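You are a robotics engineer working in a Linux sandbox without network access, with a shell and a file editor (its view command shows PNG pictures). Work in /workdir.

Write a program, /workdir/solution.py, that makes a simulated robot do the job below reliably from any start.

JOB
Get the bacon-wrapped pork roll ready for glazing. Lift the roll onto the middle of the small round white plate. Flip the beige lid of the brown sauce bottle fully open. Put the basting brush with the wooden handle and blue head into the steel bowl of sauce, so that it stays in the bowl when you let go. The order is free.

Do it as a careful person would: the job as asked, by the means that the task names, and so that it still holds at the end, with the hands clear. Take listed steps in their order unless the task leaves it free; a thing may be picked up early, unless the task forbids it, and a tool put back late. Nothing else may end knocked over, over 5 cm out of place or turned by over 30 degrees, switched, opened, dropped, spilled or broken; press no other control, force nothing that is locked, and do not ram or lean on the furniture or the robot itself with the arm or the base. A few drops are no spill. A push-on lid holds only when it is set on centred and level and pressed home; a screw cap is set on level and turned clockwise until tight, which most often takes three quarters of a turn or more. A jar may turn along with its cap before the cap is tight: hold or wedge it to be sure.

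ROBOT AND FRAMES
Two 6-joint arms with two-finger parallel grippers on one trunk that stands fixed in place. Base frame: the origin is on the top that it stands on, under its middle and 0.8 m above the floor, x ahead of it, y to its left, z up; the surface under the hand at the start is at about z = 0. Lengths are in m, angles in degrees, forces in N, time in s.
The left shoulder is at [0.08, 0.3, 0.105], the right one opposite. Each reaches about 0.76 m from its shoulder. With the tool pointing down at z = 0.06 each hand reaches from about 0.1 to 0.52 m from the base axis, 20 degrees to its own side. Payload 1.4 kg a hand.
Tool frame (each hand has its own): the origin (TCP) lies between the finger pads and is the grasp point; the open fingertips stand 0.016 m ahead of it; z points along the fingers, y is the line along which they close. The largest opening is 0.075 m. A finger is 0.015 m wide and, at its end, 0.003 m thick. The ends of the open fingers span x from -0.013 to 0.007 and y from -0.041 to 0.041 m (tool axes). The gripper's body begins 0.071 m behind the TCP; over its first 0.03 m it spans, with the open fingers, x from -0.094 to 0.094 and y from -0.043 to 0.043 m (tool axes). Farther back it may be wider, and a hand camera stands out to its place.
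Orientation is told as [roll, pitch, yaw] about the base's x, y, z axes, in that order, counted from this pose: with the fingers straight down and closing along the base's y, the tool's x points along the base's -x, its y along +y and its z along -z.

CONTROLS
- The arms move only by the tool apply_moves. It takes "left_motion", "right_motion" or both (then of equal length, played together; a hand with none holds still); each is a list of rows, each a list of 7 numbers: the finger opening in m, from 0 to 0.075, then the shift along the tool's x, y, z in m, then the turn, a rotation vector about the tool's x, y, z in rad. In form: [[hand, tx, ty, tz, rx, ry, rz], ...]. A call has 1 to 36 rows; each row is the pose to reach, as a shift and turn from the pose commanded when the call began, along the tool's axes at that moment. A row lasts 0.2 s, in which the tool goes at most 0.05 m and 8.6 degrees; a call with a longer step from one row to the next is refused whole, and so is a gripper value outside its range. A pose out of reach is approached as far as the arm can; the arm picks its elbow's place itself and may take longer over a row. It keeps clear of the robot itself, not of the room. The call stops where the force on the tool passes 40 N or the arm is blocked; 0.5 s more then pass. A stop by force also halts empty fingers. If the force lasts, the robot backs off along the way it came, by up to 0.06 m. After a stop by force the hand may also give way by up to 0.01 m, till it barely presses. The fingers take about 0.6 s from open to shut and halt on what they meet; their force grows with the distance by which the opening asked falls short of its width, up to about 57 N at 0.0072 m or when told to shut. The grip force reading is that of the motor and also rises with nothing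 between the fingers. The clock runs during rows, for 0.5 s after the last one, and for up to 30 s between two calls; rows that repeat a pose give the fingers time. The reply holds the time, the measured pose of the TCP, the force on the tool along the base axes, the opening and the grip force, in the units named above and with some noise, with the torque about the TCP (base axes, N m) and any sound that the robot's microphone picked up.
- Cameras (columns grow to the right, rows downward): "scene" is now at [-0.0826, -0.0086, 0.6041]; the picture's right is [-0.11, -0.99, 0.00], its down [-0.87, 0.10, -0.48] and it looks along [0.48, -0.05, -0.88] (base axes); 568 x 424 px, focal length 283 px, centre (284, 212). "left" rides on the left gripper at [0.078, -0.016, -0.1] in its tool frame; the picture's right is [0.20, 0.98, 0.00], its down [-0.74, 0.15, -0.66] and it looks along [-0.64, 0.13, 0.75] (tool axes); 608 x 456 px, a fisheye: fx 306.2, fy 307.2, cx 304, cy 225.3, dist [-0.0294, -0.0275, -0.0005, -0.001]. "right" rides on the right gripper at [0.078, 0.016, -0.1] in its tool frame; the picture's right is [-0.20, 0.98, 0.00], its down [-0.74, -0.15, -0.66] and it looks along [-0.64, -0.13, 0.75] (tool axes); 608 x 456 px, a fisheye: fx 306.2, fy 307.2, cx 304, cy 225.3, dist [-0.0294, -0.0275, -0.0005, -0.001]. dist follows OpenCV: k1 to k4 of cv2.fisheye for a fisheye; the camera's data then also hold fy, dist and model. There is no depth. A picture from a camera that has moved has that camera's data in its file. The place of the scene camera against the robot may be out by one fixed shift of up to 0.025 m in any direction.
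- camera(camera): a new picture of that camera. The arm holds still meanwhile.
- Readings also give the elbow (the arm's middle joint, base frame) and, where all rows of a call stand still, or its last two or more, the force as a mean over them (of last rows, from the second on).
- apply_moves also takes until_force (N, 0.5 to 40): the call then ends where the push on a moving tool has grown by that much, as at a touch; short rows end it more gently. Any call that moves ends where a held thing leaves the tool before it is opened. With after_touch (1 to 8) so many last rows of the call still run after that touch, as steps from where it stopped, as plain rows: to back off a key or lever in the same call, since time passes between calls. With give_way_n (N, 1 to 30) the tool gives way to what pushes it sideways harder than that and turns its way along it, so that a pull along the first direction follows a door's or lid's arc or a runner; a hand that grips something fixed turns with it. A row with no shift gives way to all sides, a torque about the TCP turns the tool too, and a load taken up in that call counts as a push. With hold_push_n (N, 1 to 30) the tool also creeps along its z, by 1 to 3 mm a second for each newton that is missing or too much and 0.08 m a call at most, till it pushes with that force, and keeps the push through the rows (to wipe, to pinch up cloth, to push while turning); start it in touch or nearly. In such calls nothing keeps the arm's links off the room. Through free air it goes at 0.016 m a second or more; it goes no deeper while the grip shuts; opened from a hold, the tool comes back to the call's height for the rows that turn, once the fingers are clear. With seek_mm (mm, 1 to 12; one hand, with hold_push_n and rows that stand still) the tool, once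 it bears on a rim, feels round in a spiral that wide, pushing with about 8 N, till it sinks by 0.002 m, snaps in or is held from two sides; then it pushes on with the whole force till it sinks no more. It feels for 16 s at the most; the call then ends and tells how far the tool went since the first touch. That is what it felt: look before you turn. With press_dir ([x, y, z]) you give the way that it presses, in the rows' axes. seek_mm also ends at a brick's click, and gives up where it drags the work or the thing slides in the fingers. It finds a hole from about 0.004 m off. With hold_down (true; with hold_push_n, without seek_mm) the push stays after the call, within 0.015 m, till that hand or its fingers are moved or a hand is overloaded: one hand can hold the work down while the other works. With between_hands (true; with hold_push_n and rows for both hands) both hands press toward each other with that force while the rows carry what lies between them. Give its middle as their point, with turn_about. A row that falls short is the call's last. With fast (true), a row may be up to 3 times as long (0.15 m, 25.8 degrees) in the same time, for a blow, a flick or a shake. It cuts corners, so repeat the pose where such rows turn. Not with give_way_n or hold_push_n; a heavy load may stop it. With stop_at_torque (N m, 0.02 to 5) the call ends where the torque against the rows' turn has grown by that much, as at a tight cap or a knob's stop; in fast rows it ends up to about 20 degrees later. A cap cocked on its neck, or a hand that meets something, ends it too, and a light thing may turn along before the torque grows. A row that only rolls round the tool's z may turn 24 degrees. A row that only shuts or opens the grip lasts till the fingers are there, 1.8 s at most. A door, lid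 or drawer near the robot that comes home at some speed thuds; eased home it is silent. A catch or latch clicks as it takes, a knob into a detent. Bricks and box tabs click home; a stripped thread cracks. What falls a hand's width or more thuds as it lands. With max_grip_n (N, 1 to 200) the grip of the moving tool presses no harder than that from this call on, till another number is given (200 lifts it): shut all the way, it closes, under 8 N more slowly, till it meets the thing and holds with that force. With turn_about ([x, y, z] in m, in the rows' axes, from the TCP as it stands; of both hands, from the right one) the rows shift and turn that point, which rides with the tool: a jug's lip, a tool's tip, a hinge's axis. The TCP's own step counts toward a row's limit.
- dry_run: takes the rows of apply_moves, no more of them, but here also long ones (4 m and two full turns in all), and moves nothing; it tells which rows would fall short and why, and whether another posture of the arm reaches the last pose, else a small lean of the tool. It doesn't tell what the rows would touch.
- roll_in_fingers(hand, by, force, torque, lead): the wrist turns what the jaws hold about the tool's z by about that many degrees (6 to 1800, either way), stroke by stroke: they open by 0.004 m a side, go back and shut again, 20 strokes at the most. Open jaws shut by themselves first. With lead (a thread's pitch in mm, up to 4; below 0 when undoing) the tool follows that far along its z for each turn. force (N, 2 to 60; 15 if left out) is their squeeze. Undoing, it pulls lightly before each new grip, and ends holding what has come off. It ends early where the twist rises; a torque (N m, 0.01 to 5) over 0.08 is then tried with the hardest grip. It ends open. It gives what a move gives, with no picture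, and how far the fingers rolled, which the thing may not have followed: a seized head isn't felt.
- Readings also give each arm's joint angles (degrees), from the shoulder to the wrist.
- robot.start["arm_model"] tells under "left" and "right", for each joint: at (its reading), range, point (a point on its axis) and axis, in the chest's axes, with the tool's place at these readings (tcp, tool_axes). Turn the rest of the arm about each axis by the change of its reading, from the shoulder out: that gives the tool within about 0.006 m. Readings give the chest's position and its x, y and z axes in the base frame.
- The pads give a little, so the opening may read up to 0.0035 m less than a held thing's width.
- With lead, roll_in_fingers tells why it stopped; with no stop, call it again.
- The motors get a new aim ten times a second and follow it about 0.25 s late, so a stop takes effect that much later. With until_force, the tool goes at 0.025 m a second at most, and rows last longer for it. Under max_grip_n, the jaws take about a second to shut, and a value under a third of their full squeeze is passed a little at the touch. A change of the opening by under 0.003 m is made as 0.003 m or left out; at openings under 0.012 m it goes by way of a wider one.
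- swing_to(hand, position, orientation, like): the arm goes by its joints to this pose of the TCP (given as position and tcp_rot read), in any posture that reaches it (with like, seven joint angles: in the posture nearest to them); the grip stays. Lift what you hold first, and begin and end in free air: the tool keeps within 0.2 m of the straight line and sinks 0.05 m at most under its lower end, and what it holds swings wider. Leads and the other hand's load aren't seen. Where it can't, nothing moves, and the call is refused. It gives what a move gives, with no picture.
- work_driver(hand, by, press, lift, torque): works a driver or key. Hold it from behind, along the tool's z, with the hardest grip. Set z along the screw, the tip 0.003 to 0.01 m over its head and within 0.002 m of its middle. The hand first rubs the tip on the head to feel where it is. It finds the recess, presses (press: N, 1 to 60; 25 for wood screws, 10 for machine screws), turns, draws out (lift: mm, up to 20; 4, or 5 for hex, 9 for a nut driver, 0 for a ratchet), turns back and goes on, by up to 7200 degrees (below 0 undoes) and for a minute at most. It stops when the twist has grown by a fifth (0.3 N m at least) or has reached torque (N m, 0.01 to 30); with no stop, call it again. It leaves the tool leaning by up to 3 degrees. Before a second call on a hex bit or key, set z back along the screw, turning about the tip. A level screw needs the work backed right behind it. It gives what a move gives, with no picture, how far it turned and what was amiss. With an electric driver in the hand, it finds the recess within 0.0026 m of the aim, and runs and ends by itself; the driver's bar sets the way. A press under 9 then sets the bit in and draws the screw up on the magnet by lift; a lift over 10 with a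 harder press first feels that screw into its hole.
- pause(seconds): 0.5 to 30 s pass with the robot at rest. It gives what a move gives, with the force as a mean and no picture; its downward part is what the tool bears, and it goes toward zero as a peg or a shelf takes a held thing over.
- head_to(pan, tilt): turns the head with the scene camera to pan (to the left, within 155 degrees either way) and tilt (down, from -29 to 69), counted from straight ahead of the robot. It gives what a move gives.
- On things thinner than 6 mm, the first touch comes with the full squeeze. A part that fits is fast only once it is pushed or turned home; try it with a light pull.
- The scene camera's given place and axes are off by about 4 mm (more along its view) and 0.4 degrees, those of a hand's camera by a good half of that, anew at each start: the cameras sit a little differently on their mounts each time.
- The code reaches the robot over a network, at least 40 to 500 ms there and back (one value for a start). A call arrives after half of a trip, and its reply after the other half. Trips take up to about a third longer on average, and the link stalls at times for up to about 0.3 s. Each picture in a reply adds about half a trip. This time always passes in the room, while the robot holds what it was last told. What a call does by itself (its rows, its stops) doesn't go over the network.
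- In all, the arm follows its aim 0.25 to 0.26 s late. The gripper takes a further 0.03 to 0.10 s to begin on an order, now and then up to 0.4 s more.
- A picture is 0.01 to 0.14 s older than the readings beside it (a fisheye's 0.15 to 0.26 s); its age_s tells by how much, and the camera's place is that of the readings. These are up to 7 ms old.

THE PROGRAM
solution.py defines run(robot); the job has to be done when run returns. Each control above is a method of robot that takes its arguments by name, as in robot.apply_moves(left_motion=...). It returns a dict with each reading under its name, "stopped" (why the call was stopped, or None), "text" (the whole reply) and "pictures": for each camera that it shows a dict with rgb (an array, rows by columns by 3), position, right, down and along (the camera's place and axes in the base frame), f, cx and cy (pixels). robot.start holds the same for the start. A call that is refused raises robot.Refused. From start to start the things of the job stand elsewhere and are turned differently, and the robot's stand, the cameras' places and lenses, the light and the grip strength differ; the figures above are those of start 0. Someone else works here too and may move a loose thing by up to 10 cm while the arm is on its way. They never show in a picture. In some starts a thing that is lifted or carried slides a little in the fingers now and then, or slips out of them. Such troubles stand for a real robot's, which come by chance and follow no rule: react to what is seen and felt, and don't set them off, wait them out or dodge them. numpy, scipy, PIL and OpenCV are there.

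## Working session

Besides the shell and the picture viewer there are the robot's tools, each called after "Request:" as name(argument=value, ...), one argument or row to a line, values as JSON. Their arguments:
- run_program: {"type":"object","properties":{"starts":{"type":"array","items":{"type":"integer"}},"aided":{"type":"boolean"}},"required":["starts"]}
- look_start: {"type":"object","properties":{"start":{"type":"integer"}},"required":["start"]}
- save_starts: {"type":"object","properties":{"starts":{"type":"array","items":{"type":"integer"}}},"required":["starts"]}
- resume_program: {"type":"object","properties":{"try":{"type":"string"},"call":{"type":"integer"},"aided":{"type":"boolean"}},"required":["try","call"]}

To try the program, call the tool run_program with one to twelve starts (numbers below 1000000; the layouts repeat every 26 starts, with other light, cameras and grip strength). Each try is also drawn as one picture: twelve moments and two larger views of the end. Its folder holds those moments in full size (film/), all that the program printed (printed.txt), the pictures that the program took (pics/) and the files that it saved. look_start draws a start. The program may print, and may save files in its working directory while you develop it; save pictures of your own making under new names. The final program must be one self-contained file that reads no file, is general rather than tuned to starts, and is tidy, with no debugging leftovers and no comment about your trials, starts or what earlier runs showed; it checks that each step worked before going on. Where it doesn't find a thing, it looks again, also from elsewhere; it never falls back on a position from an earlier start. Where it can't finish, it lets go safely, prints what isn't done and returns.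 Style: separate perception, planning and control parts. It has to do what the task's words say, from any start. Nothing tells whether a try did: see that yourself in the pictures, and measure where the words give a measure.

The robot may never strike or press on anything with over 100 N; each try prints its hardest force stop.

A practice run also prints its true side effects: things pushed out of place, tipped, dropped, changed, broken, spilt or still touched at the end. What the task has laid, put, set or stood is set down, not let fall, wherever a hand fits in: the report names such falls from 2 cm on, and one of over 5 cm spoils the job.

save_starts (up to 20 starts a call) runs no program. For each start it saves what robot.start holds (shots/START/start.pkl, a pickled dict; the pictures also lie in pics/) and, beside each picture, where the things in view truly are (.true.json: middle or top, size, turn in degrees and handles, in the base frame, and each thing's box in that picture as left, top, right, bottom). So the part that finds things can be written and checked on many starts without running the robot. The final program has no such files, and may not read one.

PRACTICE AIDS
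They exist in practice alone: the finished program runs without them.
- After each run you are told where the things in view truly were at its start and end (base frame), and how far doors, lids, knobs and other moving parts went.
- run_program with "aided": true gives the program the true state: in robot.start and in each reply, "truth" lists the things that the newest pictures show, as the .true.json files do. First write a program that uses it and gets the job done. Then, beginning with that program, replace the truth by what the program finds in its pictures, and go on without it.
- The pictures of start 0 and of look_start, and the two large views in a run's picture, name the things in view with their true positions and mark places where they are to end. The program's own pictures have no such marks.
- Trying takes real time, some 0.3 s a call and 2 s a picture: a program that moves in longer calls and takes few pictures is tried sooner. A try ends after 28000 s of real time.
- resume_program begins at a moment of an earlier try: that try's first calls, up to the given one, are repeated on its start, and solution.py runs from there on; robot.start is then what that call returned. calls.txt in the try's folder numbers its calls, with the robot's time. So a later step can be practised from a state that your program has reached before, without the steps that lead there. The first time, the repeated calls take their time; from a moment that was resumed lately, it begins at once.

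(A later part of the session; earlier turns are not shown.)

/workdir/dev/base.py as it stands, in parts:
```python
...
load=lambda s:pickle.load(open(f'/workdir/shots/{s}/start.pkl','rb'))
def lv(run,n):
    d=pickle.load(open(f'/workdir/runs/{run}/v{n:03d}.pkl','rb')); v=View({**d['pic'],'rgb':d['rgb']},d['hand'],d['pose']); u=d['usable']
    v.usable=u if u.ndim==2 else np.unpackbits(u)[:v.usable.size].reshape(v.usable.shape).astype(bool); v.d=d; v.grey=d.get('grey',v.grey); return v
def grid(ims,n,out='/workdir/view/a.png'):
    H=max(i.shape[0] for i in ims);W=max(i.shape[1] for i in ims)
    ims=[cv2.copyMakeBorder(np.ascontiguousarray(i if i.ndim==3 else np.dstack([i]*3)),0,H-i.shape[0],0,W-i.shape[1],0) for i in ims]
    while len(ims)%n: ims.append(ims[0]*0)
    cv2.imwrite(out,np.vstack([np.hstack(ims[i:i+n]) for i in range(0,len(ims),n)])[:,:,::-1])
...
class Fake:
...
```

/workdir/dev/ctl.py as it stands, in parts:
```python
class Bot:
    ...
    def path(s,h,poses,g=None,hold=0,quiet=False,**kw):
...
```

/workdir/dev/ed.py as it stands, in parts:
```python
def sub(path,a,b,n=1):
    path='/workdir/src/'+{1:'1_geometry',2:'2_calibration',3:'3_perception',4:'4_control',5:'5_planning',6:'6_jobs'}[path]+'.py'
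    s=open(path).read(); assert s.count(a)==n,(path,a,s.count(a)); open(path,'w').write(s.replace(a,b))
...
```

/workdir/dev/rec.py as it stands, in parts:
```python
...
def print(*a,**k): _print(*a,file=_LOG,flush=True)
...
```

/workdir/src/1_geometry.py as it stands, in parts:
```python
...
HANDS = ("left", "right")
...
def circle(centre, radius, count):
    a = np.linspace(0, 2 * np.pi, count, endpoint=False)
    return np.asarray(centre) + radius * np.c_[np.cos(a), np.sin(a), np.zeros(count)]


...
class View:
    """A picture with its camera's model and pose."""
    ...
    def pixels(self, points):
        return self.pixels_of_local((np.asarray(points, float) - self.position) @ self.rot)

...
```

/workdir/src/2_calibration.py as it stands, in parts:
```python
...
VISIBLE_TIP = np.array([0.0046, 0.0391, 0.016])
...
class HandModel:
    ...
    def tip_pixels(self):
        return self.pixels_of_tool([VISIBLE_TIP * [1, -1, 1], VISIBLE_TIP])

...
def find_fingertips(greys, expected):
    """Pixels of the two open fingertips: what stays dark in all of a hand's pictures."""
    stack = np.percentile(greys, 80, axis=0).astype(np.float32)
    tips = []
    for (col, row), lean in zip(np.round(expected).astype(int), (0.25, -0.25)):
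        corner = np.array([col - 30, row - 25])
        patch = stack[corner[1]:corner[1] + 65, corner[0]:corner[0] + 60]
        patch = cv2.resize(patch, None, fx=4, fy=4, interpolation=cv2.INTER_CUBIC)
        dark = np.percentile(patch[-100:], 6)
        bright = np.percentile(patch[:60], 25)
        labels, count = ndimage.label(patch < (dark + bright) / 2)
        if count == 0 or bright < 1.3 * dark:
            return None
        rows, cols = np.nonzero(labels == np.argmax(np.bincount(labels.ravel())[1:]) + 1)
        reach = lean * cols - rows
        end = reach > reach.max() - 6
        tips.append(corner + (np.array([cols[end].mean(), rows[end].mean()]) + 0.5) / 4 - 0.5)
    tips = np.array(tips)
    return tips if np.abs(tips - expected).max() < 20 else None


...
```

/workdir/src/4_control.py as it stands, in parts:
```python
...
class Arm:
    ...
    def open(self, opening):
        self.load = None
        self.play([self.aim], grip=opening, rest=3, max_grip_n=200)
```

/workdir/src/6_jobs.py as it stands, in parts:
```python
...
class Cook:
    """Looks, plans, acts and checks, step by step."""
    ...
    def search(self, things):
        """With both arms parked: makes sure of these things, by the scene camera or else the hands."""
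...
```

```bash
cd /workdir; head -c 7000 runs/030_start59/log.txt
```

```text
   solve 0.52 59 [ 0.5  0.7 -1.2  1.2  1.4 -5.4 -1.2 -0.6 -0.7] [ -1.    1.7   0.2   0.9  -2.2  -4.    2.    9.  -12.3]
   detect plate v7 left [ 0.3738 -0.1164  0.0221] 0.72
   detect plate v14 right [ 0.3703 -0.1221  0.0237] 0.96
   detect bowl v7 left [ 0.4379 -0.2954  0.0487] 0.38
   detect bowl v14 right [ 0.4311 -0.2867  0.054 ] 0.8
   detect roll v7 left [ 0.4353  0.1867  0.0423 98.1419] 0.85
   detect roll v14 right [  0.433    0.1793   0.045  100.3976] 0.89
   detect brush v7 left [  0.2428  -0.2615   0.0289 267.517    8.3679] 0.47
   detect brush v14 right [  0.2451  -0.2705   0.0177 267.6633  11.8006] 0.9
   detect bottle v7 left [0.2369 0.0051 0.1896] 0.89
   detect bottle v14 right [ 0.2333 -0.0012  0.191 ] 0.88
   solve 0.67 138 [ 1.5  0.3 -1.6  1.5  1.3 -5.5 -1.2 -0.6 -0.7] [ -1.8   2.5   0.8  -0.5  -2.   -4.1  11.6  17.9 -28.8]
   detect plate v7 left [ 0.3659 -0.1217  0.0255] 0.59
   detect plate v14 right [ 0.3633 -0.1302  0.0264] 0.58
   detect bowl v7 left [ 0.4273 -0.3042  0.0521] 0.33
   detect bowl v14 right [ 0.4262 -0.2911  0.0542] 0.63
   detect roll v7 left [ 0.4336  0.1795  0.0451 97.1364] 0.86
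   detect roll v14 right [ 0.4297  0.1737  0.0511 99.4598] 0.85
   detect brush v7 left [  0.232   -0.2637   0.0315 266.3625   9.4575] 0.42
   detect brush v14 right [  0.2384  -0.2694   0.0144 268.8205   8.1588] 0.81
   detect bottle v7 left [0.2304 0.0025 0.1925] 0.9
   detect bottle v14 right [ 0.2266 -0.0086  0.1941] 0.74
   detect plate v15 scene [ 0.3889 -0.1241  0.0291] 0.92
   detect roll v15 scene [ 0.4418  0.1727  0.0569 97.9903] 0.93
   detect brush v15 scene [  0.2695  -0.2804   0.0154 263.7296  16.311 ] 1.0
   detect bottle v15 scene [ 0.2535 -0.0043  0.1882] 0.85
   align_scene [-0.0242  0.003  -0.001 ]
   detect bowl v16 scene [ 0.4296 -0.2888  0.0567] 0.88
   set_clutter 36
#34 l t70 cpu17.7 go<inspect n7 aim [0.384 0.178 0.132] err [-0.6 -0.9 -0. ] F [-2.8, 1.5, -1.8] w 0.0751 
   detect roll v18 left [  0.4395   0.1786   0.0465 101.0234] 0.87
   observe roll True [  0.4395   0.1786   0.0465 101.0234]
   plan_grasp left (180, 58, 0) 0.075
#38 l t75 cpu0.8 go<approach n11 aim [0.432 0.215 0.107] err [-0.7  0.1  0.2] F [-4.4, -0.2, -1.3] w 0.0751 
   detect roll v19 left [ 0.4332  0.188   0.0597 97.4776] 0.9
   observe roll True [ 0.435   0.1799  0.0501 96.6317]
#40 l t77 cpu0.3 pick_up<carry n2 aim [0.432 0.209 0.098] err [-0.7  1.4  0.4] F [-0.5, -0.1, 1.1] w 0.0751 
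#41 l t80 cpu0.0 feel<pick_up n11 aim [0.435 0.18  0.051] err [-0.5 -0.2  2.3] F [-0.6, 1.0, 1.4] w 0.0751 
#42 l t84 cpu0.0 shut<pick_up n1 aim [0.435 0.18  0.051] err [1.1 0.1 1.5] F [-2.8, 1.0, 0.1] w 0.0526 
#43 l t86 cpu0.0 pick_up<carry n2 aim [0.435 0.18  0.081] err [-0.9  0.4 -1.7] F [3.5, 0.4, -3.1] w 0.0475 
   load v20 [ 1.4 -0.   2.2] change [0. 0. 0.] 0.0 [ 0.4341  0.1803  0.0768 96.6082]
   plan_drop 90
#46 l t93 cpu0.6 go<set_down n22 aim [ 0.38  -0.132  0.085] err [-2.7  0.6 -1.3] F [-3.7, 4.8, -4.3] w 0.0475 
   load v22 [ 1.4 -0.   2.2] change [0. 0. 0.] 0.0 [ 0.377  -0.1309  0.0811 89.7676]
   detect plate v22 left [ 0.3703 -0.1283  0.0307] 1.0
   observe plate True [ 0.3703 -0.1283  0.0307]
#48 l t95 cpu0.1 set_down<carry n3 aim [ 0.37  -0.128  0.06 ] err [-2.5  3.  -3.3] F [4.3, -4.9, -1.7] w 0.0475 
   load v23 [ 1.4 -0.   2.2] change [0. 0. 0.] 0.0 [ 0.3678 -0.1253  0.0544 89.847 ]
#50 l t96 cpu0.1 settle<set_down n1 aim [ 0.373 -0.131  0.064] err [-1.4  2.4  0.3] F [-3.7, 4.5, -4.1] w 0.0475 
#51 l t98 cpu0.0 settle<set_down n1 aim [ 0.372 -0.131  0.06 ] err [-1.7  2.8  0.2] F [0.1, 0.4, -0.8] w 0.0475 
#52 l t99 cpu0.0 feel<set_down n5 aim [ 0.368 -0.125  0.051] err [0. 0. 0.] F [-3.1, 3.9, -3.5] w 0.0475 stopped in row 3 (left hand): the force on the tool changed by as much as was asked; the commanded pose now lies on the row's line, as far along as the tool got
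#53 l t101 cpu0.0 open<set_down n1 aim [ 0.368 -0.125  0.051] err [ 0.4 -0.2  0.2] F [-0.9, 0.8, -1.0] w 0.0736 
#54 l t102 cpu0.0 back_out<set_down n4 aim [ 0.369 -0.095  0.102] err [ 1.7 -2.1  0.4] F [2.4, -2.3, 0.5] w 0.0736 
   detect roll v24 left [ 0.3675 -0.1198  0.0499 90.5082] 0.87
   observe roll True [ 0.3675 -0.1198  0.0499 90.5082]
#56 l t106 cpu1.4 go<inspect n3 aim [ 0.351 -0.061  0.152] err [ 0.2 -1.5  1.3] F [3.7, -2.8, 2.2] w 0.0736 
   detect plate v25 left [ 0.3696 -0.1272  0.0319] 0.95
   observe plate True [ 0.3699 -0.1278  0.0312]
   detect roll v25 left [ 0.3641 -0.1227  0.0473 91.3069] 0.91
   observe roll True [ 0.3664 -0.1244  0.0437 90.174 ]
   verify True 0.0048
#58 l t111 cpu0.5 go<withdraw n14 aim [0.27 0.32 0.26] err [ 1.   1.1 -1.6] F [-1.7, 0.8, -1.8] w 0.0736 
#60 r t114 cpu0.7 go<inspect n5 aim [ 0.17  -0.257  0.136] err [-0.2  1.9 -0.1] F [0.7, 0.4, 2.0] w 0.0751 
   detect brush v27 right [  0.2401  -0.2587   0.0281 264.883   12.8267] 1.0
   observe brush True [  0.2401  -0.2587   0.0281 264.883   12.8267]
   plan_grasp right (180, 80, 0, 0.033) 0.045
#63 r t120 cpu1.3 go<approach n15 aim [ 0.243 -0.223  0.101] err [-3.4  0.8 -0.3] F [0.6, -0.6, 1.1] w 0.045 
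   detect brush v28 right [  0.2361  -0.2793   0.0458 266.8071  12.9062] 0.97
   observe brush True [  0.2361  -0.2793   0.0458 266.8071  12.9062]
#65 r t125 cpu1.2 go<inspect n14 aim [ 0.211 -0.273  0.142] err [-0.1  0.5  0.5] F [1.0, 1.5, 1.7] w 0.045 
   detect brush v29 right [  0.2359  -0.2569   0.0396 264.9133  13.1065] 0.95
   observe brush True [  0.2359  -0.2569   0.0396 264.9133  13.1065]
   plan_grasp right (180, 80, 0, 0.033) 0.045
#68 r t131 cpu1.2 go<approach n14 aim [ 0.239 -0.221  0.112] err [-1.4  0.6 -0.6] F [-1.5, -1.6, -1.9] w 0.045 
   detect brush v30 right [  0.2361  -0.2787   0.0466 266.8232  12.7455] 0.97
   observe brush True [  0.2361  -0.2787   0.0466 266.8232  12.7455]
#70 r t135 cpu1.1 go<inspect n7 aim [ 0.202 -0.315  0.133] err [ 0.9 -2.  -0.6] F [0.2, 1.5, -0.1] w 0.045 
   detect brush v31 right [  0.2198  -0.2892   0.0388 266.5408  10.6316] 0.97
   observe brush True [  0.2198  -0.2892   0.0388 266.5408  10.6316]
   plan_grasp right (180, 80, 0, 0.033) 0.045
#73 r t139 cpu1.1 go<approach n7 aim [ 0.222 -0.256  0.113] err [-0.3  1.4 -1.1] F [-1.0, -1.8, -1.5] w 0.045 
   detect brush v32 right [  0.2385  -0.2809   0.0403 267.6947   8.6894] 1.0
   observe brush True [  0.2385  -0.2809   0.0403 267.6947   8.6894]
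#75 r t145 cpu1.2 go<inspect n15 aim [ 0.19  -0.269  0.127] err [-1.7  2.5  0.7] F [0.9, -0.5, 0.6] w 0.045 
   detect brush v33 right [  0.2369  -0.2562   0.0292 262.6485  14.7613] 1.0
   observe brush True [  0.2369  -0.2562   0.0292 262.6485  14.7613]
   plan_grasp right (180, 80, 0, 0.033) 0.045
#78 r t150 cpu1.2 go<approach n15 aim [ 0.242 -0.218  0.101] err [-1.7 -1.4  0.2] F [-0.4, -0.2, 1.5] w 0.045 
   detect brush v34 right [  0.2357  -0.2776   0.0455 265.9175  16.962 ] 0.98
   observe brush True [  0.2357  -0.2776   0.0455 265.9175  16.962 ]
#80 r t156 cpu1.2 go<inspect n13 aim [ 0.21  -0.272  0.142] err [1.4 0.4 0.5] F [1.4, 1.0, 1.4] w 0.045 
```

```bash
cd /workdir; cat dev/base.py; cat > dev/t23.py <<'E'
exec(open('/workdir/dev/base.py').read())
run,s=sys.argv[1],int(sys.argv[2])
c=Cook(Fake(s)); V=[lv(f'{run}_start{s}',k) for k in range(1,15)]
ims=[]
for h in HANDS:
    m=c.rig.models[h]
    greys=[cv2.cvtColor(v.rgb,cv2.COLOR_RGB2GRAY) for v in V if v.camera==h]
    e=m.tip_pixels(); f=find_fingertips(greys,e)
    print(h,e.round(1).tolist(),None if f is None else (f-e).round(1).tolist())
    st=np.percentile(greys,80,axis=0).astype(np.uint8)
    im=cv2.cvtColor(cv2.resize(st,None,fx=2,fy=2),cv2.COLOR_GRAY2RGB)
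    for p in e: cv2.circle(im,tuple((2*p+.5).round().astype(int).tolist()),3,(0,255,0),1)
    if f is not None:
        for p in f: cv2.circle(im,tuple((2*p+.5).round().astype(int).tolist()),3,(255,0,0),1)
    ims.append(im[380:780,200:1016])
from PIL import Image
Image.fromarray(np.vstack(ims)).save('view/a.png')
E
python dev/t23.py 030 59
```

```text
import pickle,glob,sys,os,time,json
for f in sorted(glob.glob('/workdir/src/[1-6]_*.py')): exec(compile(open(f).read(),f,'exec'))
np.set_printoptions(precision=4,suppress=True,linewidth=170)
load=lambda s:pickle.load(open(f'/workdir/shots/{s}/start.pkl','rb'))
def lv(run,n):
    d=pickle.load(open(f'/workdir/runs/{run}/v{n:03d}.pkl','rb')); v=View({**d['pic'],'rgb':d['rgb']},d['hand'],d['pose']); u=d['usable']
    v.usable=u if u.ndim==2 else np.unpackbits(u)[:v.usable.size].reshape(v.usable.shape).astype(bool); v.d=d; v.grey=d.get('grey',v.grey); return v
def grid(ims,n,out='/workdir/view/a.png'):
    H=max(i.shape[0] for i in ims);W=max(i.shape[1] for i in ims)
    ims=[cv2.copyMakeBorder(np.ascontiguousarray(i if i.ndim==3 else np.dstack([i]*3)),0,H-i.shape[0],0,W-i.shape[1],0) for i in ims]
    while len(ims)%n: ims.append(ims[0]*0)
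    cv2.imwrite(out,np.vstack([np.hstack(ims[i:i+n]) for i in range(0,len(ims),n)])[:,:,::-1])
def crop(v,P,half=60,k=3,pts=(),gain=1.0,flip=False):
    u=np.round(v.pixels(P)).astype(int); im=cv2.copyMakeBorder(v.rgb,400,400,400,400,0)[u[1]+400-half:u[1]+400+half,u[0]+400-half:u[0]+400+half]
    im=np.clip(cv2.resize(im,None,fx=k,fy=k,interpolation=cv2.INTER_CUBIC)*float(gain),0,255).astype(np.uint8)
    if len(pts):
        for x in v.pixels(np.array(pts)): cv2.circle(im,tuple(np.round((x-u+half+.5)*k-.5).astype(int).tolist()),1,(0,255,0),-1)
    return np.ascontiguousarray(im[::-1,::-1]) if flip else im
def full(v,th=None,x=None,k=.66):
    im=v.rgb.copy(); im[~v.usable]//=2
    if th is not None:
        for u in th._points(v,np.array(x,float)): cv2.circle(im,tuple(np.round(np.clip(u,-99,999)).astype(int).tolist()),2,(0,255,0),-1)
    return cv2.resize(im,None,fx=k,fy=k,interpolation=cv2.INTER_AREA)
class Fake:
    def __init__(s,n): s.start=load(n)
def ds(s,run='015'):
    r=f'{run}_start{s}'; n=len(glob.glob(f'/workdir/runs/{r}/v*.pkl'))
    V=[lv(r,k) for k in range(1,n+1)]; S=View(pickle.load(open(f'/workdir/runs/{r}/scene.pk','rb'))[0]); S.d=dict(hand='scene')
    st=pickle.load(open(f'/workdir/runs/{r}/start.pk','rb')); M={h:HandModel(st,h) for h in HANDS}
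    for h,e in pickle.load(open(f'/workdir/runs/{r}/cal.pk','rb')).items(): M[h].errors=e
    for v in V: v.position,v.rot=M[v.d['hand']].camera_pose(v.d['q']); v.model=M[v.d['hand']]
    o=np.array([0,[0,-.1,-.05][s%3],0])
    T=dict(roll=o+[.438,.284,.043],plate=o+[.38,-.02,.006],cap=o+[.24,.1,.194],brush=o+[.251,-.171,.022],bowl=o+[.44,-.185,.053])
    for h,vs in (('left',V[:7]),('right',V[7:14]),('scene',[S])):
        g=table_colour(vs)
        for v in V+[S]:
            if v.d['hand']==h: v.grey=g
    return V,S,T
ALL=(3,4,5,6,7,8,9,10,11,12); FULL=(3,5,6,8,9,12)
def show(th,v,x,half=110,k=2,gain=1.3):
    return crop(v,x[:3],half,k,np.vstack([l for l,_ in th.loops(v,np.array(x,float))]),gain)
def mkworld(s):
    c=Cook(Fake(s)); w=c.world; o=np.array([0,[0,-.1,-.05][s%3],0])
    w.roll.adopt([*(o+[.435,.284,.043]),100]); w.plate.adopt(o+[.38,-.02,.019]); w.bowl.adopt(o+[.44,-.185,.052]); w.brush.adopt([*(o+[.251,-.171,.022]),-92,11]); w.bottle.adopt(o+[.24,.1,.187]); w.bottle.tab=180
    w.clutter=o+np.array([[.52,.44,.1],[.53,.43,.12],[.41,.48,.05],[.6,.12,.05],[.62,.2,.05],[.7,.4,.13]])
    for a in c.rig.arms: a.aim=a.solve(home_pose(a))
    return c
def scatter(x,y,c=None,lo=0,hi=1,S=450,title=''):
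    im=np.full((S,S,3),255,np.uint8); x=np.asarray(x);y=np.asarray(y)
    fx=lambda v:int(40+(v-x.min())/(np.ptp(x)+1e-9)*(S-50)); fy=lambda v:int(S-25-(v-y.min())/(np.ptp(y)+1e-9)*(S-45))
    for arr,hor in ((x,1),(y,0)):
        st=10**np.floor(np.log10(np.ptp(arr)/2)); st*=2 if np.ptp(arr)/st>10 else 1
        for v in np.arange(np.ceil(arr.min()/st),arr.max()/st)*st:
            if hor: cv2.line(im,(fx(v),0),(fx(v),S-20),(220,)*3); cv2.putText(im,f'{v:.3g}',(fx(v)-12,S-6),0,.35,(0,0,0))
            else: cv2.line(im,(35,fy(v)),(S,fy(v)),(220,)*3); cv2.putText(im,f'{v:.3g}',(0,fy(v)+4),0,.35,(0,0,0))
    col=cv2.applyColorMap(np.clip((np.asarray(c if c is not None else x*0)-lo)/(hi-lo)*255,0,255).astype(np.uint8)[None],cv2.COLORMAP_JET)[0,:,::-1]
    for a,b,k in zip(x,y,col): cv2.circle(im,(fx(a),fy(b)),2,k.tolist(),-1)
    cv2.putText(im,title,(45,12),0,.45,(0,0,0)); return im
Arm.is_allowed=lambda self,poses:True
left [[221.0, 169.1], [384.5, 197.4]] [[1.3, -2.3], [1.2, -1.7]]
right [[222.4, 195.8], [386.9, 167.1]] [[0.5, -2.8], [-16.4, -12.9]]
```

```bash
cd /workdir; sed -i 's/im\[380:780,200:1016\]/im[220:560,300:916]/' dev/t23.py; python dev/t23.py 030 59
```

```text
left [[221.0, 169.1], [384.5, 197.4]] [[1.3, -2.3], [1.2, -1.7]]
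right [[222.4, 195.8], [386.9, 167.1]] [[0.5, -2.8], [-16.4, -12.9]]
```

View /workdir/view/a.png

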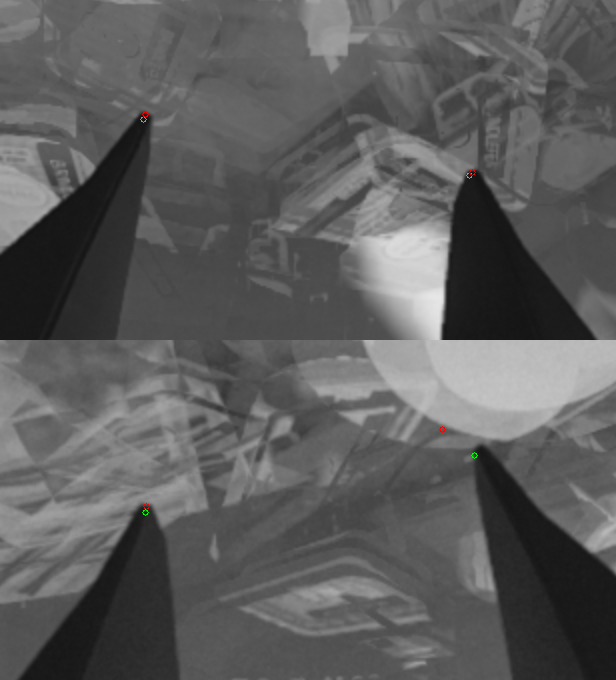

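```bash
cd /workdir; ls runs | tr '\n' ' '; cat > dev/t24.py <<'E'
exec(open('/workdir/dev/base.py').read())
D={}
for r in sorted(glob.glob('runs/0[1-3]*_start*')):
    s=int(r.split('start')[1].split('_')[0])
    if not os.path.exists(r+'/v014.pkl') or s in D: continue
    try: V=[lv(r[5:],k) for k in range(1,15)]
    except Exception as e: continue
    if [v.camera for v in V]!=['left']*7+['right']*7: continue
    out={}
    for h in HANDS:
        vs=[v for v in V if v.camera==h]
        # told mount from first view
        v=vs[0]; d=v.d
        out[h]=dict(greys=[cv2.cvtColor(v.rgb,cv2.COLOR_RGB2GRAY) for v in vs],pic=d['pic'],pose=d['pose'],tool=d.get('tool'))
    D[s]=out
pickle.dump(D,open('dev/tips.pk','wb')); print(sorted(D))
E
python dev/t24.py
```

```text
003_start0 004_start0 004_start1 004_start2 005_start0 006_start0 007_start0 008_start0 009_start0 010_start0 011_start0 012_start0 013_start0 014_start0 015_start10 015_start11 015_start12 015_start3 015_start4 015_start5 015_start6 015_start7 015_start8 015_start9 016_start0 017_start1 017_start2 018_start10 018_start11 018_start12 018_start3 018_start4 018_start5 018_start6 018_start7 018_start8 018_start9 019_start13 019_start14 019_start15 019_start16 019_start17 019_start18 019_start19 019_start20 019_start21 019_start22 019_start23 019_start24 020_start17 020_start20 020_start22 020_start5 021_start26 021_start27 021_start28 021_start29 021_start30 021_start31 022_start32 022_start33 022_start34 022_start35 022_start36 023_start37 023_start38 023_start39 023_start40 024_start0 025_start0 026_start39 027_start39 028_start25 028_start41 028_start42 028_start43 028_start44 028_start45 028_start46 028_start47 028_start48 028_start49 028_start50 028_start51 030_start44 030_start50 030_start52 030_start53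 030_start54 030_start55 030_start56 030_start57 030_start58 030_start59 030_start60 030_start61 [1, 2, 3, 4, 5, 6, 7, 8, 9, 10, 11, 12, 13, 14, 15, 16, 17, 18, 19, 20, 21, 22, 23, 24, 25, 26, 27, 28, 29, 30, 31, 32, 33, 34, 35, 36, 37, 38, 39, 40, 41, 42, 43, 44, 45, 46, 47, 48, 49, 50, 51, 52, 53, 54, 55, 56, 57, 58, 59, 60, 61]
```

```bash
cd /workdir; cat > dev/t25.py <<'E'
exec(open('/workdir/dev/base.py').read())
D=pickle.load(open('dev/tips.pk','rb'))
R=[]
for s in sorted(D):
    line=f'{s:2d}'
    for h in HANDS:
        d=D[s][h]
        if d['tool'] is None: continue
        v=View({**d['pic'],'rgb':np.zeros((456,608,3),np.uint8)},h,d['pose'])
        p,rot=d['tool']; e=v.pixels(p+np.array([VISIBLE_TIP*[1,-1,1],VISIBLE_TIP])@rot.T)
        f=find_fingertips(d['greys'],e)
        if f is None: line+=f' {h} None'+' '*25
        else:
            o=f-e; R.append(o.ravel()); line+=f' {h} '+' '.join(f'{x:5.1f}' for x in o.ravel())+(' !!' if np.abs(o[0]-o[1]).max()>3 else '   ')
    if len(sys.argv)>1 or '!!' in line or 'None' in line: print(line)
R=np.array(R); print(len(R),np.median(R,0),R.std(0),(R[:,:2]-R[:,2:]).std(0),np.abs(R[:,:2]-R[:,2:]).max(0))
E
python dev/t25.py all
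```

```text
 1 left  -5.1  -2.7  -0.5  -0.9 !! right   3.1  -0.1  -4.3  -0.0 !!
 2 left  -2.2  -3.7  -4.0  -2.9    right  -1.6  -0.1   0.5   0.3   
 3 left   4.4  -4.3   3.0  -4.9    right   3.7   0.0   3.0   0.6   
 4 left   2.7   3.8   0.4   3.0    right None                         
 5 left   2.2   5.2  -3.0   4.1 !! right None                         
 6 left  -6.3   0.1  -6.1  -0.6    right  -5.3   0.1  -5.8  -2.4   
 7 left   1.9   1.8   2.4   1.4    right None                         
 8 left   0.8  -0.7  -0.5   0.0    right  -0.5   4.1  -0.2   3.6   
 9 left   9.6   2.3   7.7   3.0    right  -4.1   0.8  -3.2   0.4   
10 left   4.2   3.4   3.5   3.0    right None                         
11 left   2.4  -4.8   0.8  -5.4    right   1.7   3.6   5.1   2.7 !!
12 left  -3.0   5.8  -4.5   5.0    right   2.0   5.6  -2.4   6.1 !!
13 left   3.3   4.1   3.4   3.3    right   2.4  -5.3   3.0  -6.1   
14 left  -2.1  -4.7   2.4  -2.2 !! right   2.1  -1.3  -1.4  -1.6 !!
15 left  -2.9   2.2  -7.5   0.0 !! right   2.6   0.4   0.6   0.6   
16 left  -5.2   3.1  -6.2   2.2    right  -0.7   4.0   1.9   2.9   
17 left  -1.9  -1.3   1.7  -0.2 !! right  -3.4  -2.4  -1.6  -3.6   
18 left   3.3  11.8   1.9  11.0    right   1.4   1.0   2.9  -0.2   
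19 left  -4.8  -4.2  -0.1  -2.9 !! right  -0.3  -1.0  10.2  -5.8 !!
20 left  -5.3  -5.7   2.6  -3.7 !! right  -6.0   0.8  -7.0  -0.3   
21 left   6.9  -2.9  13.1  -0.1 !! right   1.5   0.9   0.6   1.1   
22 left   2.1  -3.6   1.6  -2.5    right  -1.3  -2.3   3.1  -2.3 !!
23 left  -7.4   2.5  -2.9   3.3 !! right  -3.4  -0.5  -1.9  -1.5   
24 left  -2.0  -3.1  -3.6  -2.8    right   2.2   4.4  -2.0   3.8 !!
25 left   3.5   0.5   3.2   0.5    right  -0.1  -5.7  -0.1  -6.6   
26 left  -1.2   4.2  -4.6   3.8 !! right  -3.3  -1.6  -6.5  -1.9 !!
27 left  -4.6  -1.4  -5.4  -1.6    right None                         
28 left   4.7   2.0  -3.7   1.1 !! right   0.8  -0.6  -5.6   0.1 !!
29 left   2.2   1.6   1.9   1.9    right  -1.6  -1.4   0.5  -1.4   
30 left  -2.0  -3.3  -3.1  -3.2    right  -2.1   1.8 -16.0 -13.4 !!
31 left  -3.8   1.5  -6.9   1.1 !! right  -0.8  -0.9   4.0  -1.0 !!
32 left  -0.8  -0.5   0.3  -0.3    right  -0.6  -5.3   0.6  -6.1   
33 left  -9.7   3.8  -0.8   6.0 !! right  -4.5  -1.0 -18.4 -11.4 !!
34 left  -1.2  -4.3   5.9  -2.8 !! right  -4.7  -2.8  -5.2  -4.1   
35 left   3.0  -2.1   0.0  -1.6    right  -3.4   1.9  -7.6   2.1 !!
36 left   1.9   0.0   0.8   0.5    right   4.0  -1.3   8.0  -1.7 !!
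37 left   7.5   5.1   0.3   4.7 !! right  -2.2  -1.3  -3.2  -2.0   
38 left  -3.6   4.9  -4.8   4.1    right   1.2  -0.0   2.5  -0.5   
39 left  -0.8   2.6  -2.7   2.2    right   2.8  -3.0   0.1  -2.4   
40 left   1.6   2.0  -1.0   2.1    right None                         
41 left   1.1   4.4   0.4   3.9    right  -1.5  -0.8  -1.0  -1.7   
42 left  -1.8   1.2  -4.5   1.1    right   0.7  -3.5   2.6  -3.2   
43 left   2.7   3.5   0.8   3.5    right  -5.3   6.5  -5.0   5.9   
44 left  -7.7  -0.6  -2.4  -0.3 !! right   0.9   2.2   3.0   2.7   
45 left   0.4  -0.2   0.5  -0.8    right   5.4  -0.6   8.5  -3.3 !!
46 left   1.4  -0.1  -2.4  -0.4 !! right  -0.9   0.5   0.0  -0.3   
47 left   0.5  -2.2   5.2  -1.4 !! right  -0.8   1.0   1.0   0.7   
48 left  -3.2  -0.2  -4.7  -0.5    right  -1.6  -6.0   0.9  -7.8   
49 left  -4.2  -4.5  -2.6  -3.1    right   1.0  -0.2  -0.6  -1.0   
50 left   0.7  -2.4   4.1  -1.5 !! right  -3.4   1.2  -2.1   0.1   
51 left   4.1   1.9   5.0   3.2    right   5.0   1.5   7.8   0.9   
52 left   2.4  -4.3   4.0  -3.2    right   0.3  -1.3  -1.8  -1.8   
53 left  -2.7  -1.9  -3.0  -1.9    right None                         
54 left   1.1  -4.5  -4.2  -4.8 !! right  -2.6  -4.8   2.6  -6.8 !!
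55 left  -0.8   1.9   0.7   2.5    right  -5.2   0.1  -2.8  -1.2   
56 left  -2.5  -0.1  -3.4  -0.3    right  -7.7   3.5 -15.9  -5.8 !!
57 left  -2.4  -6.3   3.5  -3.9 !! right  -1.3  -2.5   0.3  -2.8   
58 left  -5.6  -2.6  -5.1  -2.5    right  -4.5   0.7  -0.8  -0.5 !!
59 left   1.3  -2.3   1.2  -1.7    right   0.5  -2.8 -16.4 -12.9 !!
60 left  -0.3   0.9  -3.3   1.0    right  -1.2   1.8  -8.3   2.3 !!
61 left  -0.5   3.3   2.2   3.4    right   1.9   2.0   1.0   3.1   
115 [-0.6625 -0.1125 -0.055  -0.3475] [3.4321 3.159  4.9278 3.6906] [4.1863 2.3307] [16.8451 15.1301]
```

```bash
cd /workdir; cat > dev/t26.py <<'E'
exec(open('/workdir/dev/base.py').read())
D=pickle.load(open('dev/tips.pk','rb'))
ims=[]
for s in map(int,sys.argv[1:]):
    for h in HANDS:
        d=D[s][h]
        v=View({**d['pic'],'rgb':np.zeros((456,608,3),np.uint8)},h,d['pose'])
        p,rot=d['tool']; e=v.pixels(p+np.array([VISIBLE_TIP*[1,-1,1],VISIBLE_TIP])@rot.T)
        f=find_fingertips(d['greys'],e)
        st=np.percentile(d['greys'],80,axis=0)
        for k,(c,r) in enumerate(np.round(e).astype(int)):
            im=cv2.cvtColor(cv2.resize(np.clip(st[r-25:r+40,c-30:c+30]*1.5,0,255).astype(np.uint8),None,fx=2,fy=2),cv2.COLOR_GRAY2RGB)
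            if f is not None: cv2.circle(im,tuple((2*(f[k]-[c-30,r-25])+.5).round().astype(int).tolist()),2,(255,0,0),-1)
            cv2.putText(im,f'{s}{h[0]}',(0,10),0,.4,(0,255,0)); ims.append(im)
grid(ims,8)
E
python dev/t26.py 4 5 7 10 19 27 30 33 40 53 56 59 20 28
```

```text
(no output)
```

View /workdir/view/a.png

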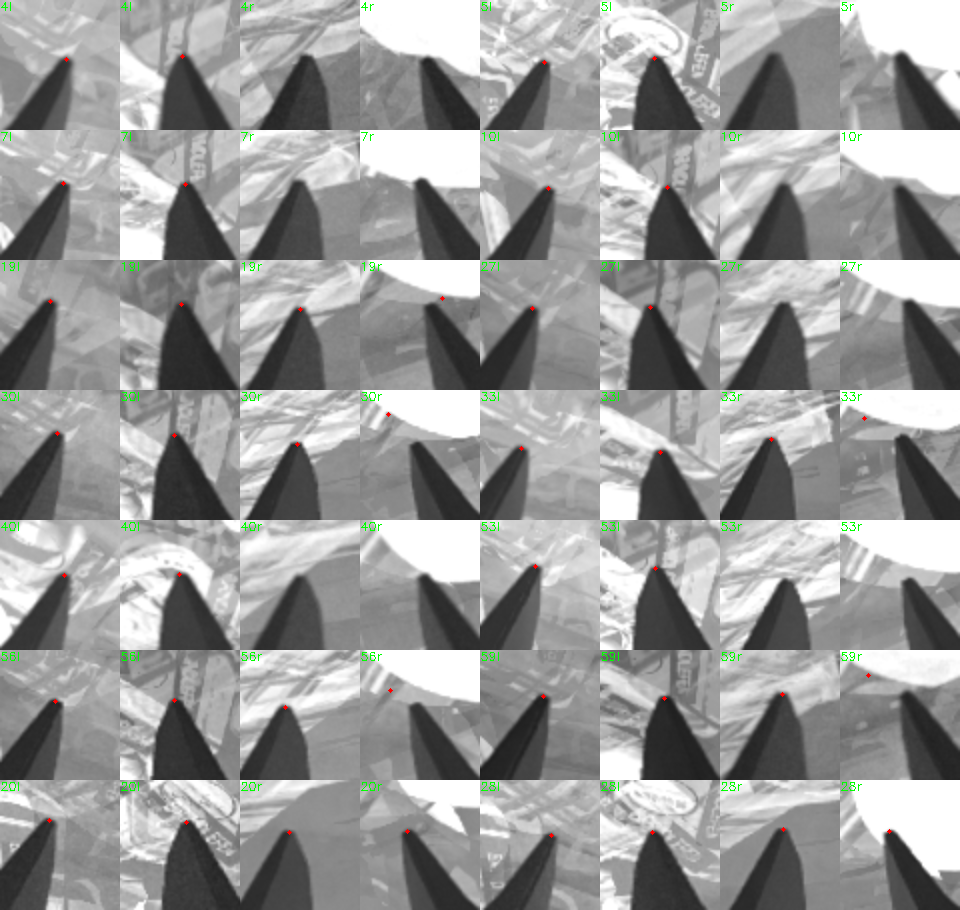

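```bash
cd /workdir; cat dev/ed.py; python dev/t25.py all > /tmp/old.txt; python - <<'E'
exec(open('dev/ed.py').read())
sub(2,"bright = np.percentile(patch[:60], 25)","bright = np.percentile(patch[:170], 30)")
sub(2,"""    tips = np.array(tips)
    return tips if np.abs(tips - expected).max() < 20 else None
""","""    first, second = np.array(tips) - expected
    plausible = np.abs([first, second]).max() < 18 and (np.abs(first - second) < (12, 5)).all()
    return np.array(tips) if plausible else None
""")
E
python dev/t25.py all > /tmp/new.txt; tail -1 /tmp/new.txt; grep None /tmp/new.txt; python - <<'E'
import re,numpy as np
def rd(f):
    o={}
    for l in open(f).read().split('\n')[:-2]:
        s=int(l[:2])
        for h in ('left','right'):
            m=re.search(h+r'((?:\s+-?\d+\.\d){4})',l)
            if m: o[s,h]=np.array(m.group(1).split(),float)
    return o
a,b=rd('/tmp/old.txt'),rd('/tmp/new.txt')
d=[]
for k in b:
    if k not in a or np.abs(a[k]-b[k]).max()>1.2: print(k,a.get(k),b[k])
    else: d.append(b[k]-a[k])
print(np.mean(d,0),np.std(d,0))
E
python dev/t26.py 4 5 7 10 19 27 30 33 40 53 56 59 20 28
```

```text
def sub(path,a,b,n=1):
    path='/workdir/src/'+{1:'1_geometry',2:'2_calibration',3:'3_perception',4:'4_control',5:'5_planning',6:'6_jobs'}[path]+'.py'
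    s=open(path).read(); assert s.count(a)==n,(path,a,s.count(a)); open(path,'w').write(s.replace(a,b))
def between(path,a,b,new):
    path='/workdir/src/'+{1:'1_geometry',2:'2_calibration',3:'3_perception',4:'4_control',5:'5_planning',6:'6_jobs'}[path]+'.py'
    s=open(path).read(); assert s.count(a)==1,(a,s.count(a)); i=s.index(a); j=s.index(b,i); open(path,'w').write(s[:i]+new+s[j:])
122 [-0.5113  0.2998  0.188  -0.1222] [3.4035 3.1361 3.6584 3.0199] [3.1049 0.9451] [8.7954 2.8851]
(1, 'right') [ 3.1 -0.1 -4.3 -0. ] [ 3.1 -0.1  5.  -1.3]
(4, 'right') None [3.1 3.1 2.6 3.9]
(5, 'right') None [-3.   2.4 -0.   1.7]
(7, 'right') None [-0.5  0.5 -0.8  0.1]
(10, 'right') None [ 2.4  2.4 -1.2  2.9]
(19, 'right') [-0.3 -1.  10.2 -5.8] [-0.3 -0.8  4.3 -2.4]
(27, 'right') None [ 1.8 -3.8  3.5 -3.9]
(30, 'right') [ -2.1   1.8 -16.  -13.4] [-2.1  1.8 -2.3  1.3]
(33, 'right') [ -4.5  -1.  -18.4 -11.4] [-4.6 -0.9  0.2 -2.2]
(40, 'right') None [0.2 2.8 1.4 3. ]
(45, 'right') [ 5.4 -0.6  8.5 -3.3] [ 5.4 -0.5  4.2 -0.1]
(53, 'right') None [3.3 5.1 4.  4.6]
(56, 'right') [ -7.7   3.5 -15.9  -5.8] [-7.7  3.7 -3.3  1.7]
(59, 'right') [  0.5  -2.8 -16.4 -12.9] [ 0.4 -2.7  2.7 -3.9]
(60, 'right') [-1.2  1.8 -8.3  2.3] [-1.3  1.9  4.8  0.6]
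[-0.08785047  0.1588785   0.05046729  0.09065421] [0.15328812 0.22628791 0.12332908 0.17483381]
```

View /workdir/view/a.png

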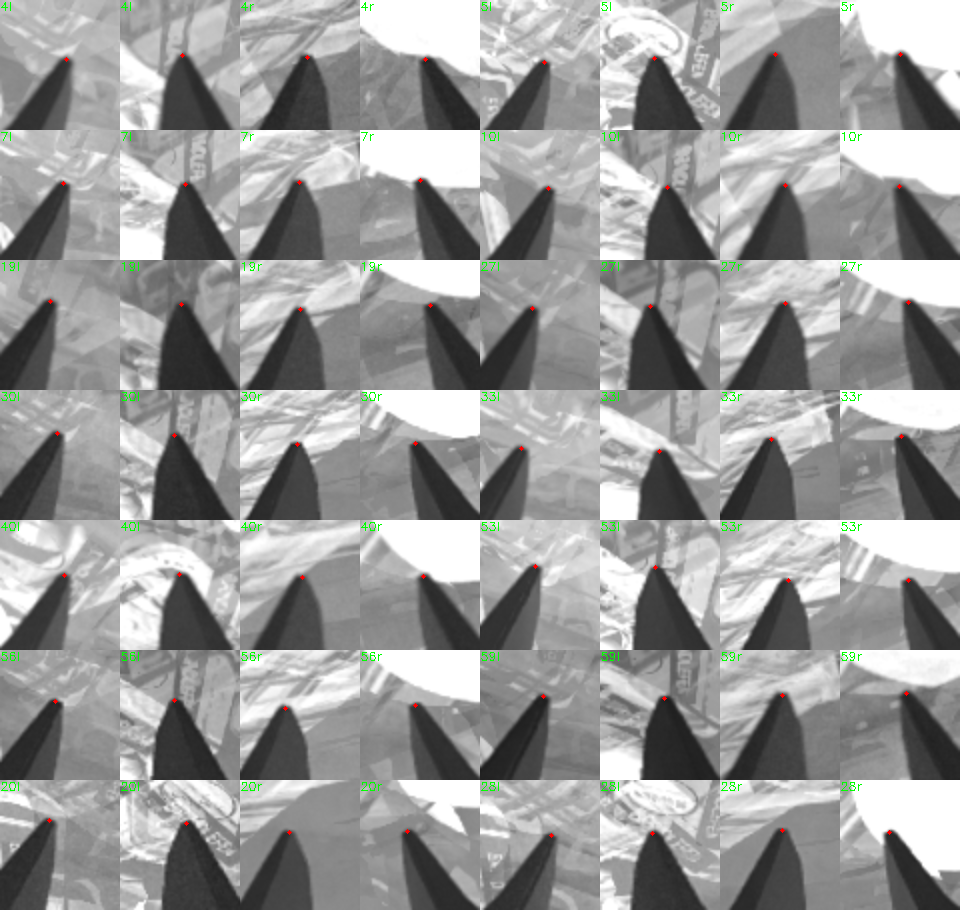

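```bash
cd /workdir; sed -n 315,426p src/3_perception.py; cat src/4_control.py
```

```text
            self.adopt(state)
        return support >= self.enough

    def observe_from_afar(self, view):
        """As `observe`, all over the table; a known place is kept unless the picture gainsays it."""
        state, support = None, 0.0
        if self.state is not None:
            if view.sees(self._points(view, self.state)).mean() < 0.4:
                return False
            state, support = self.fit([view], self.state)
        if support < 0.75:
            found, better = self.detect([view])
            jump = 0.0 if found is None or self.state is None else flat_distance(found, self.place)
            if better - min(jump, 0.25) > max(support, self.enough):
                state, support = found, better
        if support < self.enough:
            return False
        if self.state is None or (np.linalg.norm(view.pixels(state[:3]) - view.pixels(self.place))
                                  > 0.015 * view.scale(self.place)):
            self.adopt(self._grounded(view, state, 0.0))
        return True

    def least_height(self, state):
        """The height of its reference point when it rests on the table."""
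        return self.HEIGHT

    def pose(self):
        return self.place, np.eye(3)

    def spheres(self):
        return placed(self.SHAPE, self.pose())

    def gap(self, spheres):
        return sphere_gap(spheres, self.spheres())


class Plate(Thing):
    """State: the middle of its rim."""

    name = "plate"
    RADIUS, HEIGHT, FLOOR = 0.1005, 0.019, 0.006
    SHAPE = np.c_[circle([0, 0, -0.009], 0.092, 40), np.full(40, 0.01)]
    spread = (0.02, 0.02, 0.004)

    def guesses(self, overhead):
        white = overhead.colour(WHITE, self.HEIGHT)
        contrast = (overhead.ring(white, 0.6 * self.RADIUS, 0.92 * self.RADIUS)
                    - overhead.ring(white, 1.08 * self.RADIUS, 1.25 * self.RADIUS))
        score = contrast * overhead.roundness(self.HEIGHT, self.RADIUS)
        return [(x, y, self.HEIGHT) for x, y, _ in overhead.peaks([score])]

    def loops(self, view, state):
        return [(circle(state[:3], self.RADIUS, 72), WHITE)]


class Bowl(Thing):
    """State: the middle of its rim."""

    name = "bowl"
    RADIUS, HEIGHT, SAUCE_RADIUS, SAUCE_DEPTH = 0.058, 0.052, 0.05, 0.03
    SHAPE = np.c_[circle([0, 0, -0.005], 0.053, 20), np.full(20, 0.006)]
    spread = (0.02, 0.02, 0.004)
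    enough = 0.7

    def guesses(self, overhead):
        sauce = overhead.colour(SAUCE, 0.6 * self.HEIGHT)
        around = overhead.ring(sauce, self.RADIUS, 1.25 * self.RADIUS)
        contrast = overhead.ring(sauce, 0, 0.6 * self.RADIUS) - 0.7 * around
        score = contrast * overhead.roundness(self.HEIGHT, self.RADIUS)
        return [(x, y, self.HEIGHT) for x, y, _ in overhead.peaks([score])]

    def _sauce(self, view, state, radius, count):
        """A circle on the sauce, as it shows in the plane of the rim, from the rim's middle."""
        points = circle(state[:3] - self.SAUCE_DEPTH * UP, radius, count)
        sight = view.position - points
        return points + sight * self.SAUCE_DEPTH / np.maximum(sight[:, 2:], 1e-3) - state[:3]

    def loops(self, view, state):
        edge = self._sauce(view, state, self.SAUCE_RADIUS, 40)
        edge *= np.minimum(1, self.RADIUS / np.linalg.norm(edge, axis=1, keepdims=True))
        return [(circle(state[:3], self.RADIUS, 72), None), (state[:3] + edge, SAUCE)]

    def marks(self, view, state):
        points = np.vstack([self._sauce(view, state, radius, 16) for radius in (0.014, 0.028, 0.04)])
        return [(state[:3] + points[np.linalg.norm(points, axis=1) < 0.9 * self.RADIUS], SAUCE + BLUE)]

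    def _coloured(self, view, state):
        """From a low angle too little of the sauce shows to tell the bowl by."""
        return super()._coloured(view, state) * min(1.0, len(self.marks(view, state)[0][0]) / 28)

    def gap(self, spheres):
        return column_gap(spheres, self.place, self.RADIUS + 0.002)


class Roll(Thing):
    """State: its middle and the heading of its length."""

    name = "roll"
    RADIUS, LENGTH, HEIGHT = 0.027, 0.092, 0.024
    SHAPE = beads([-0.03, 0, 0], [0.03, 0, 0], 0.027, 5)
    spread = (0.02, 0.02, 0.012, 20)
    tolerance = 0.0035

    def __init__(self, plate):
        super().__init__()
        self.plate = plate

    def pose(self):
        return self.place, turn(UP, self.state[3])

    def adopt(self, state, views=()):
        """Its two ends look alike, so the heading is kept near the earlier one."""

# ---------------------------------------------------------------------------
# Control: moves in true poses, gripping, pictures
# ---------------------------------------------------------------------------

MAX_ROWS = 36
# Paces: the longest shift and turn in one row.
BRISK = (0.036, 7.5)
GENTLE = (0.015, 4.0)
SLOW = (0.005, 2.0)
JOINT_STIFFNESS = np.array([200.0, 250.0, 250.0, 22.0, 15.0, 20.0])

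Load = namedtuple("Load", "thing pose")  # a held thing and its pose in the tool frame


class Rig:
    """The robot with its newest readings."""

    def __init__(self, robot):
        self.robot = robot
        self.reply = robot.start
        self.models = {hand: HandModel(robot.start, hand) for hand in HANDS}
        self.arms = [Arm(self, hand) for hand in HANDS]

    def other(self, arm):
        return self.arms[1 - self.arms.index(arm)]

    def call(self, control, **arguments):
        try:
            reply = getattr(self.robot, control)(**arguments)
        except self.robot.Refused as refusal:
            raise Trouble(f"{control} was refused: {refusal}") from refusal
        self.reply = {**self.reply, **reply}
        return reply

    def picture(self, camera):
        return self.call("camera", camera=camera)["pictures"][camera]


class Arm:
    """One arm. Its poses are true ones: the calibrated offsets are taken out here."""

    def __init__(self, rig, hand):
        self.rig = rig
        self.hand = hand
        self.side = 1 if hand == "left" else -1
        self.model = rig.models[hand]
        self.chain = self.model.chain
        self.aim = self.angles
        self.grip = min(FULL_OPENING, self.opening)
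        self.load = None

    @property
    def angles(self):
        return self.model.motor_angles(self.rig.reply)

    @property
    def pose(self):
        return self.model.tool_pose(self.angles)

    @property
    def target(self):
        """The pose last commanded."""
        return self.model.tool_pose(self.aim)

    @property
    def opening(self):
        return self.rig.reply[self.hand + "_gripper_width"]

    @property
    def holding(self):
        return self.grip == 0 and self.opening > 0.006

    def azimuth(self, point):
        return heading(np.asarray(point) - self.chain.points[0])

    def distance(self, point):
        return flat_distance(point, self.chain.points[0])

    def solve(self, pose, near=None, slack=1.5):
        """Motor angles for a true pose; None where the joints do not allow it."""
        seed = self.chain.reference if near is None else near
        q = self.chain.inverse(pose, seed + self.model.offsets)
        if q is None or self.chain.slack(q - self.model.offsets) < slack:
            return None
        return q - self.model.offsets

    def solve_all(self, poses, near=None, slack=1.5):
        path = []
        for pose in poses:
            near = self.solve(pose, near, slack)
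            if near is None:
                return None
            path.append(near)
        return path

    def joint_path(self, start, end, pace=BRISK):
        """Motor angles from `start` to `end`, so close together that `pace` is kept."""
        count = 1
        while True:
            path = [start + (end - start) * k / count for k in range(count + 1)]
            poses = [self.chain.forward(q) for q in path]
            excess = max(max(np.linalg.norm(a[0] - b[0]) / pace[0], angle_between(a[1], b[1]) / pace[1])
                         for a, b in zip(poses, poses[1:]))
            if excess <= 1:
                return path[1:]
            count = int(np.ceil(count * excess))

    def _motion(self, path):
        origin, axes = self.chain.forward(self.aim)
        return {self.hand + "_motion": [[self.grip, *(axes.T @ (p - origin)).tolist(),
                                         *cv2.Rodrigues(axes.T @ rot)[0].ravel().tolist()]
                                        for p, rot in map(self.chain.forward, path)]}

    def is_allowed(self, poses):
        """Whether the robot's own guard lets the tool go through these poses to the last one."""
        path = self.solve_all(poses)
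        path = [*np.linspace(self.aim, path[0], 7)[1:-1], *path]
        short = self.rig.call("dry_run", **self._motion(path)).get(self.hand + " hand would fall short", "")
        return not short.split(" (")[0].endswith(f" {len(path)}")

    def play(self, path, grip=None, rest=1, **options):
        """Runs motor angles as rows. Returns why the robot stopped early, or None."""
        if grip is not None:
            self.grip = float(np.clip(grip, 0, FULL_OPENING))
        path = list(path) + [path[-1]] * rest
        for begin in range(0, len(path), MAX_ROWS):
            part = path[begin:begin + MAX_ROWS]
            reply = self.rig.call("apply_moves", **self._motion(part), **options)
            self.aim = part[-1]
            if reply["stopped"]:
                self.aim = self.angles
                return reply["stopped"]
        return None

    def run(self, path, **options):
        """As `play`, where a stop is not expected."""
        reason = self.play(path, **options)
        if reason:
            raise Trouble(f"the {self.hand} arm was stopped: {reason}")

    def path_through(self, poses, pace):
        stations = [self.target, *poses]
        steps = [step for a, b in zip(stations, stations[1:]) for step in straight(a, b, *pace)]
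        path = self.solve_all(steps, self.aim, slack=0.0)
        if path is None:
            raise Trouble(f"the {self.hand} arm cannot reach along its path")
        return path

    def line(self, *poses, pace=GENTLE, **options):
        self.run(self.path_through(poses, pace), **options)

    def feel(self, pose, force):
        """Moves slowly until the push has grown by `force`; returns how far it stayed short."""
        reason = self.play(self.path_through([pose], SLOW), until_force=force)
        short = float(np.linalg.norm(pose[0] - self.pose[0]))
        return short if reason or short > 0.015 else 0.0

    def settle(self, pose):
        """Trims the command until the soft joints have brought the tool to that place."""
        for _ in range(2):
            error = pose[0] - self.pose[0]
            if 0.0012 < np.linalg.norm(error) < 0.012:
                self.line(moved(self.target, error))

    def press(self, q, force, point):
        """Aims so far beyond `q` that the soft joints, held there, exert `force` at `point`."""
        _, _, points, axes = self.chain.links(q + self.model.offsets)
        torques = np.cross(axes, point - points) @ force
        self.run(self.joint_path(self.aim, q + np.degrees(torques / JOINT_STIFFNESS), SLOW))

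    def resync(self):
        """In free air the arm rests near its aim, so the readings correct the reckoned aim."""
        (p, rot), (q, other) = self.pose, self.target
        lost = not self.holding and (np.linalg.norm(p - q) > 0.006 or angle_between(rot, other) > 2)
        self.aim = self.aim + (1.0 if lost else 0.35) * (self.angles - self.aim)

    def shut(self, force):
        self.play([self.aim], grip=0.0, rest=5, max_grip_n=force)

    def open(self, opening):
        self.load = None
        self.play([self.aim], grip=opening, rest=3, max_grip_n=200)
```

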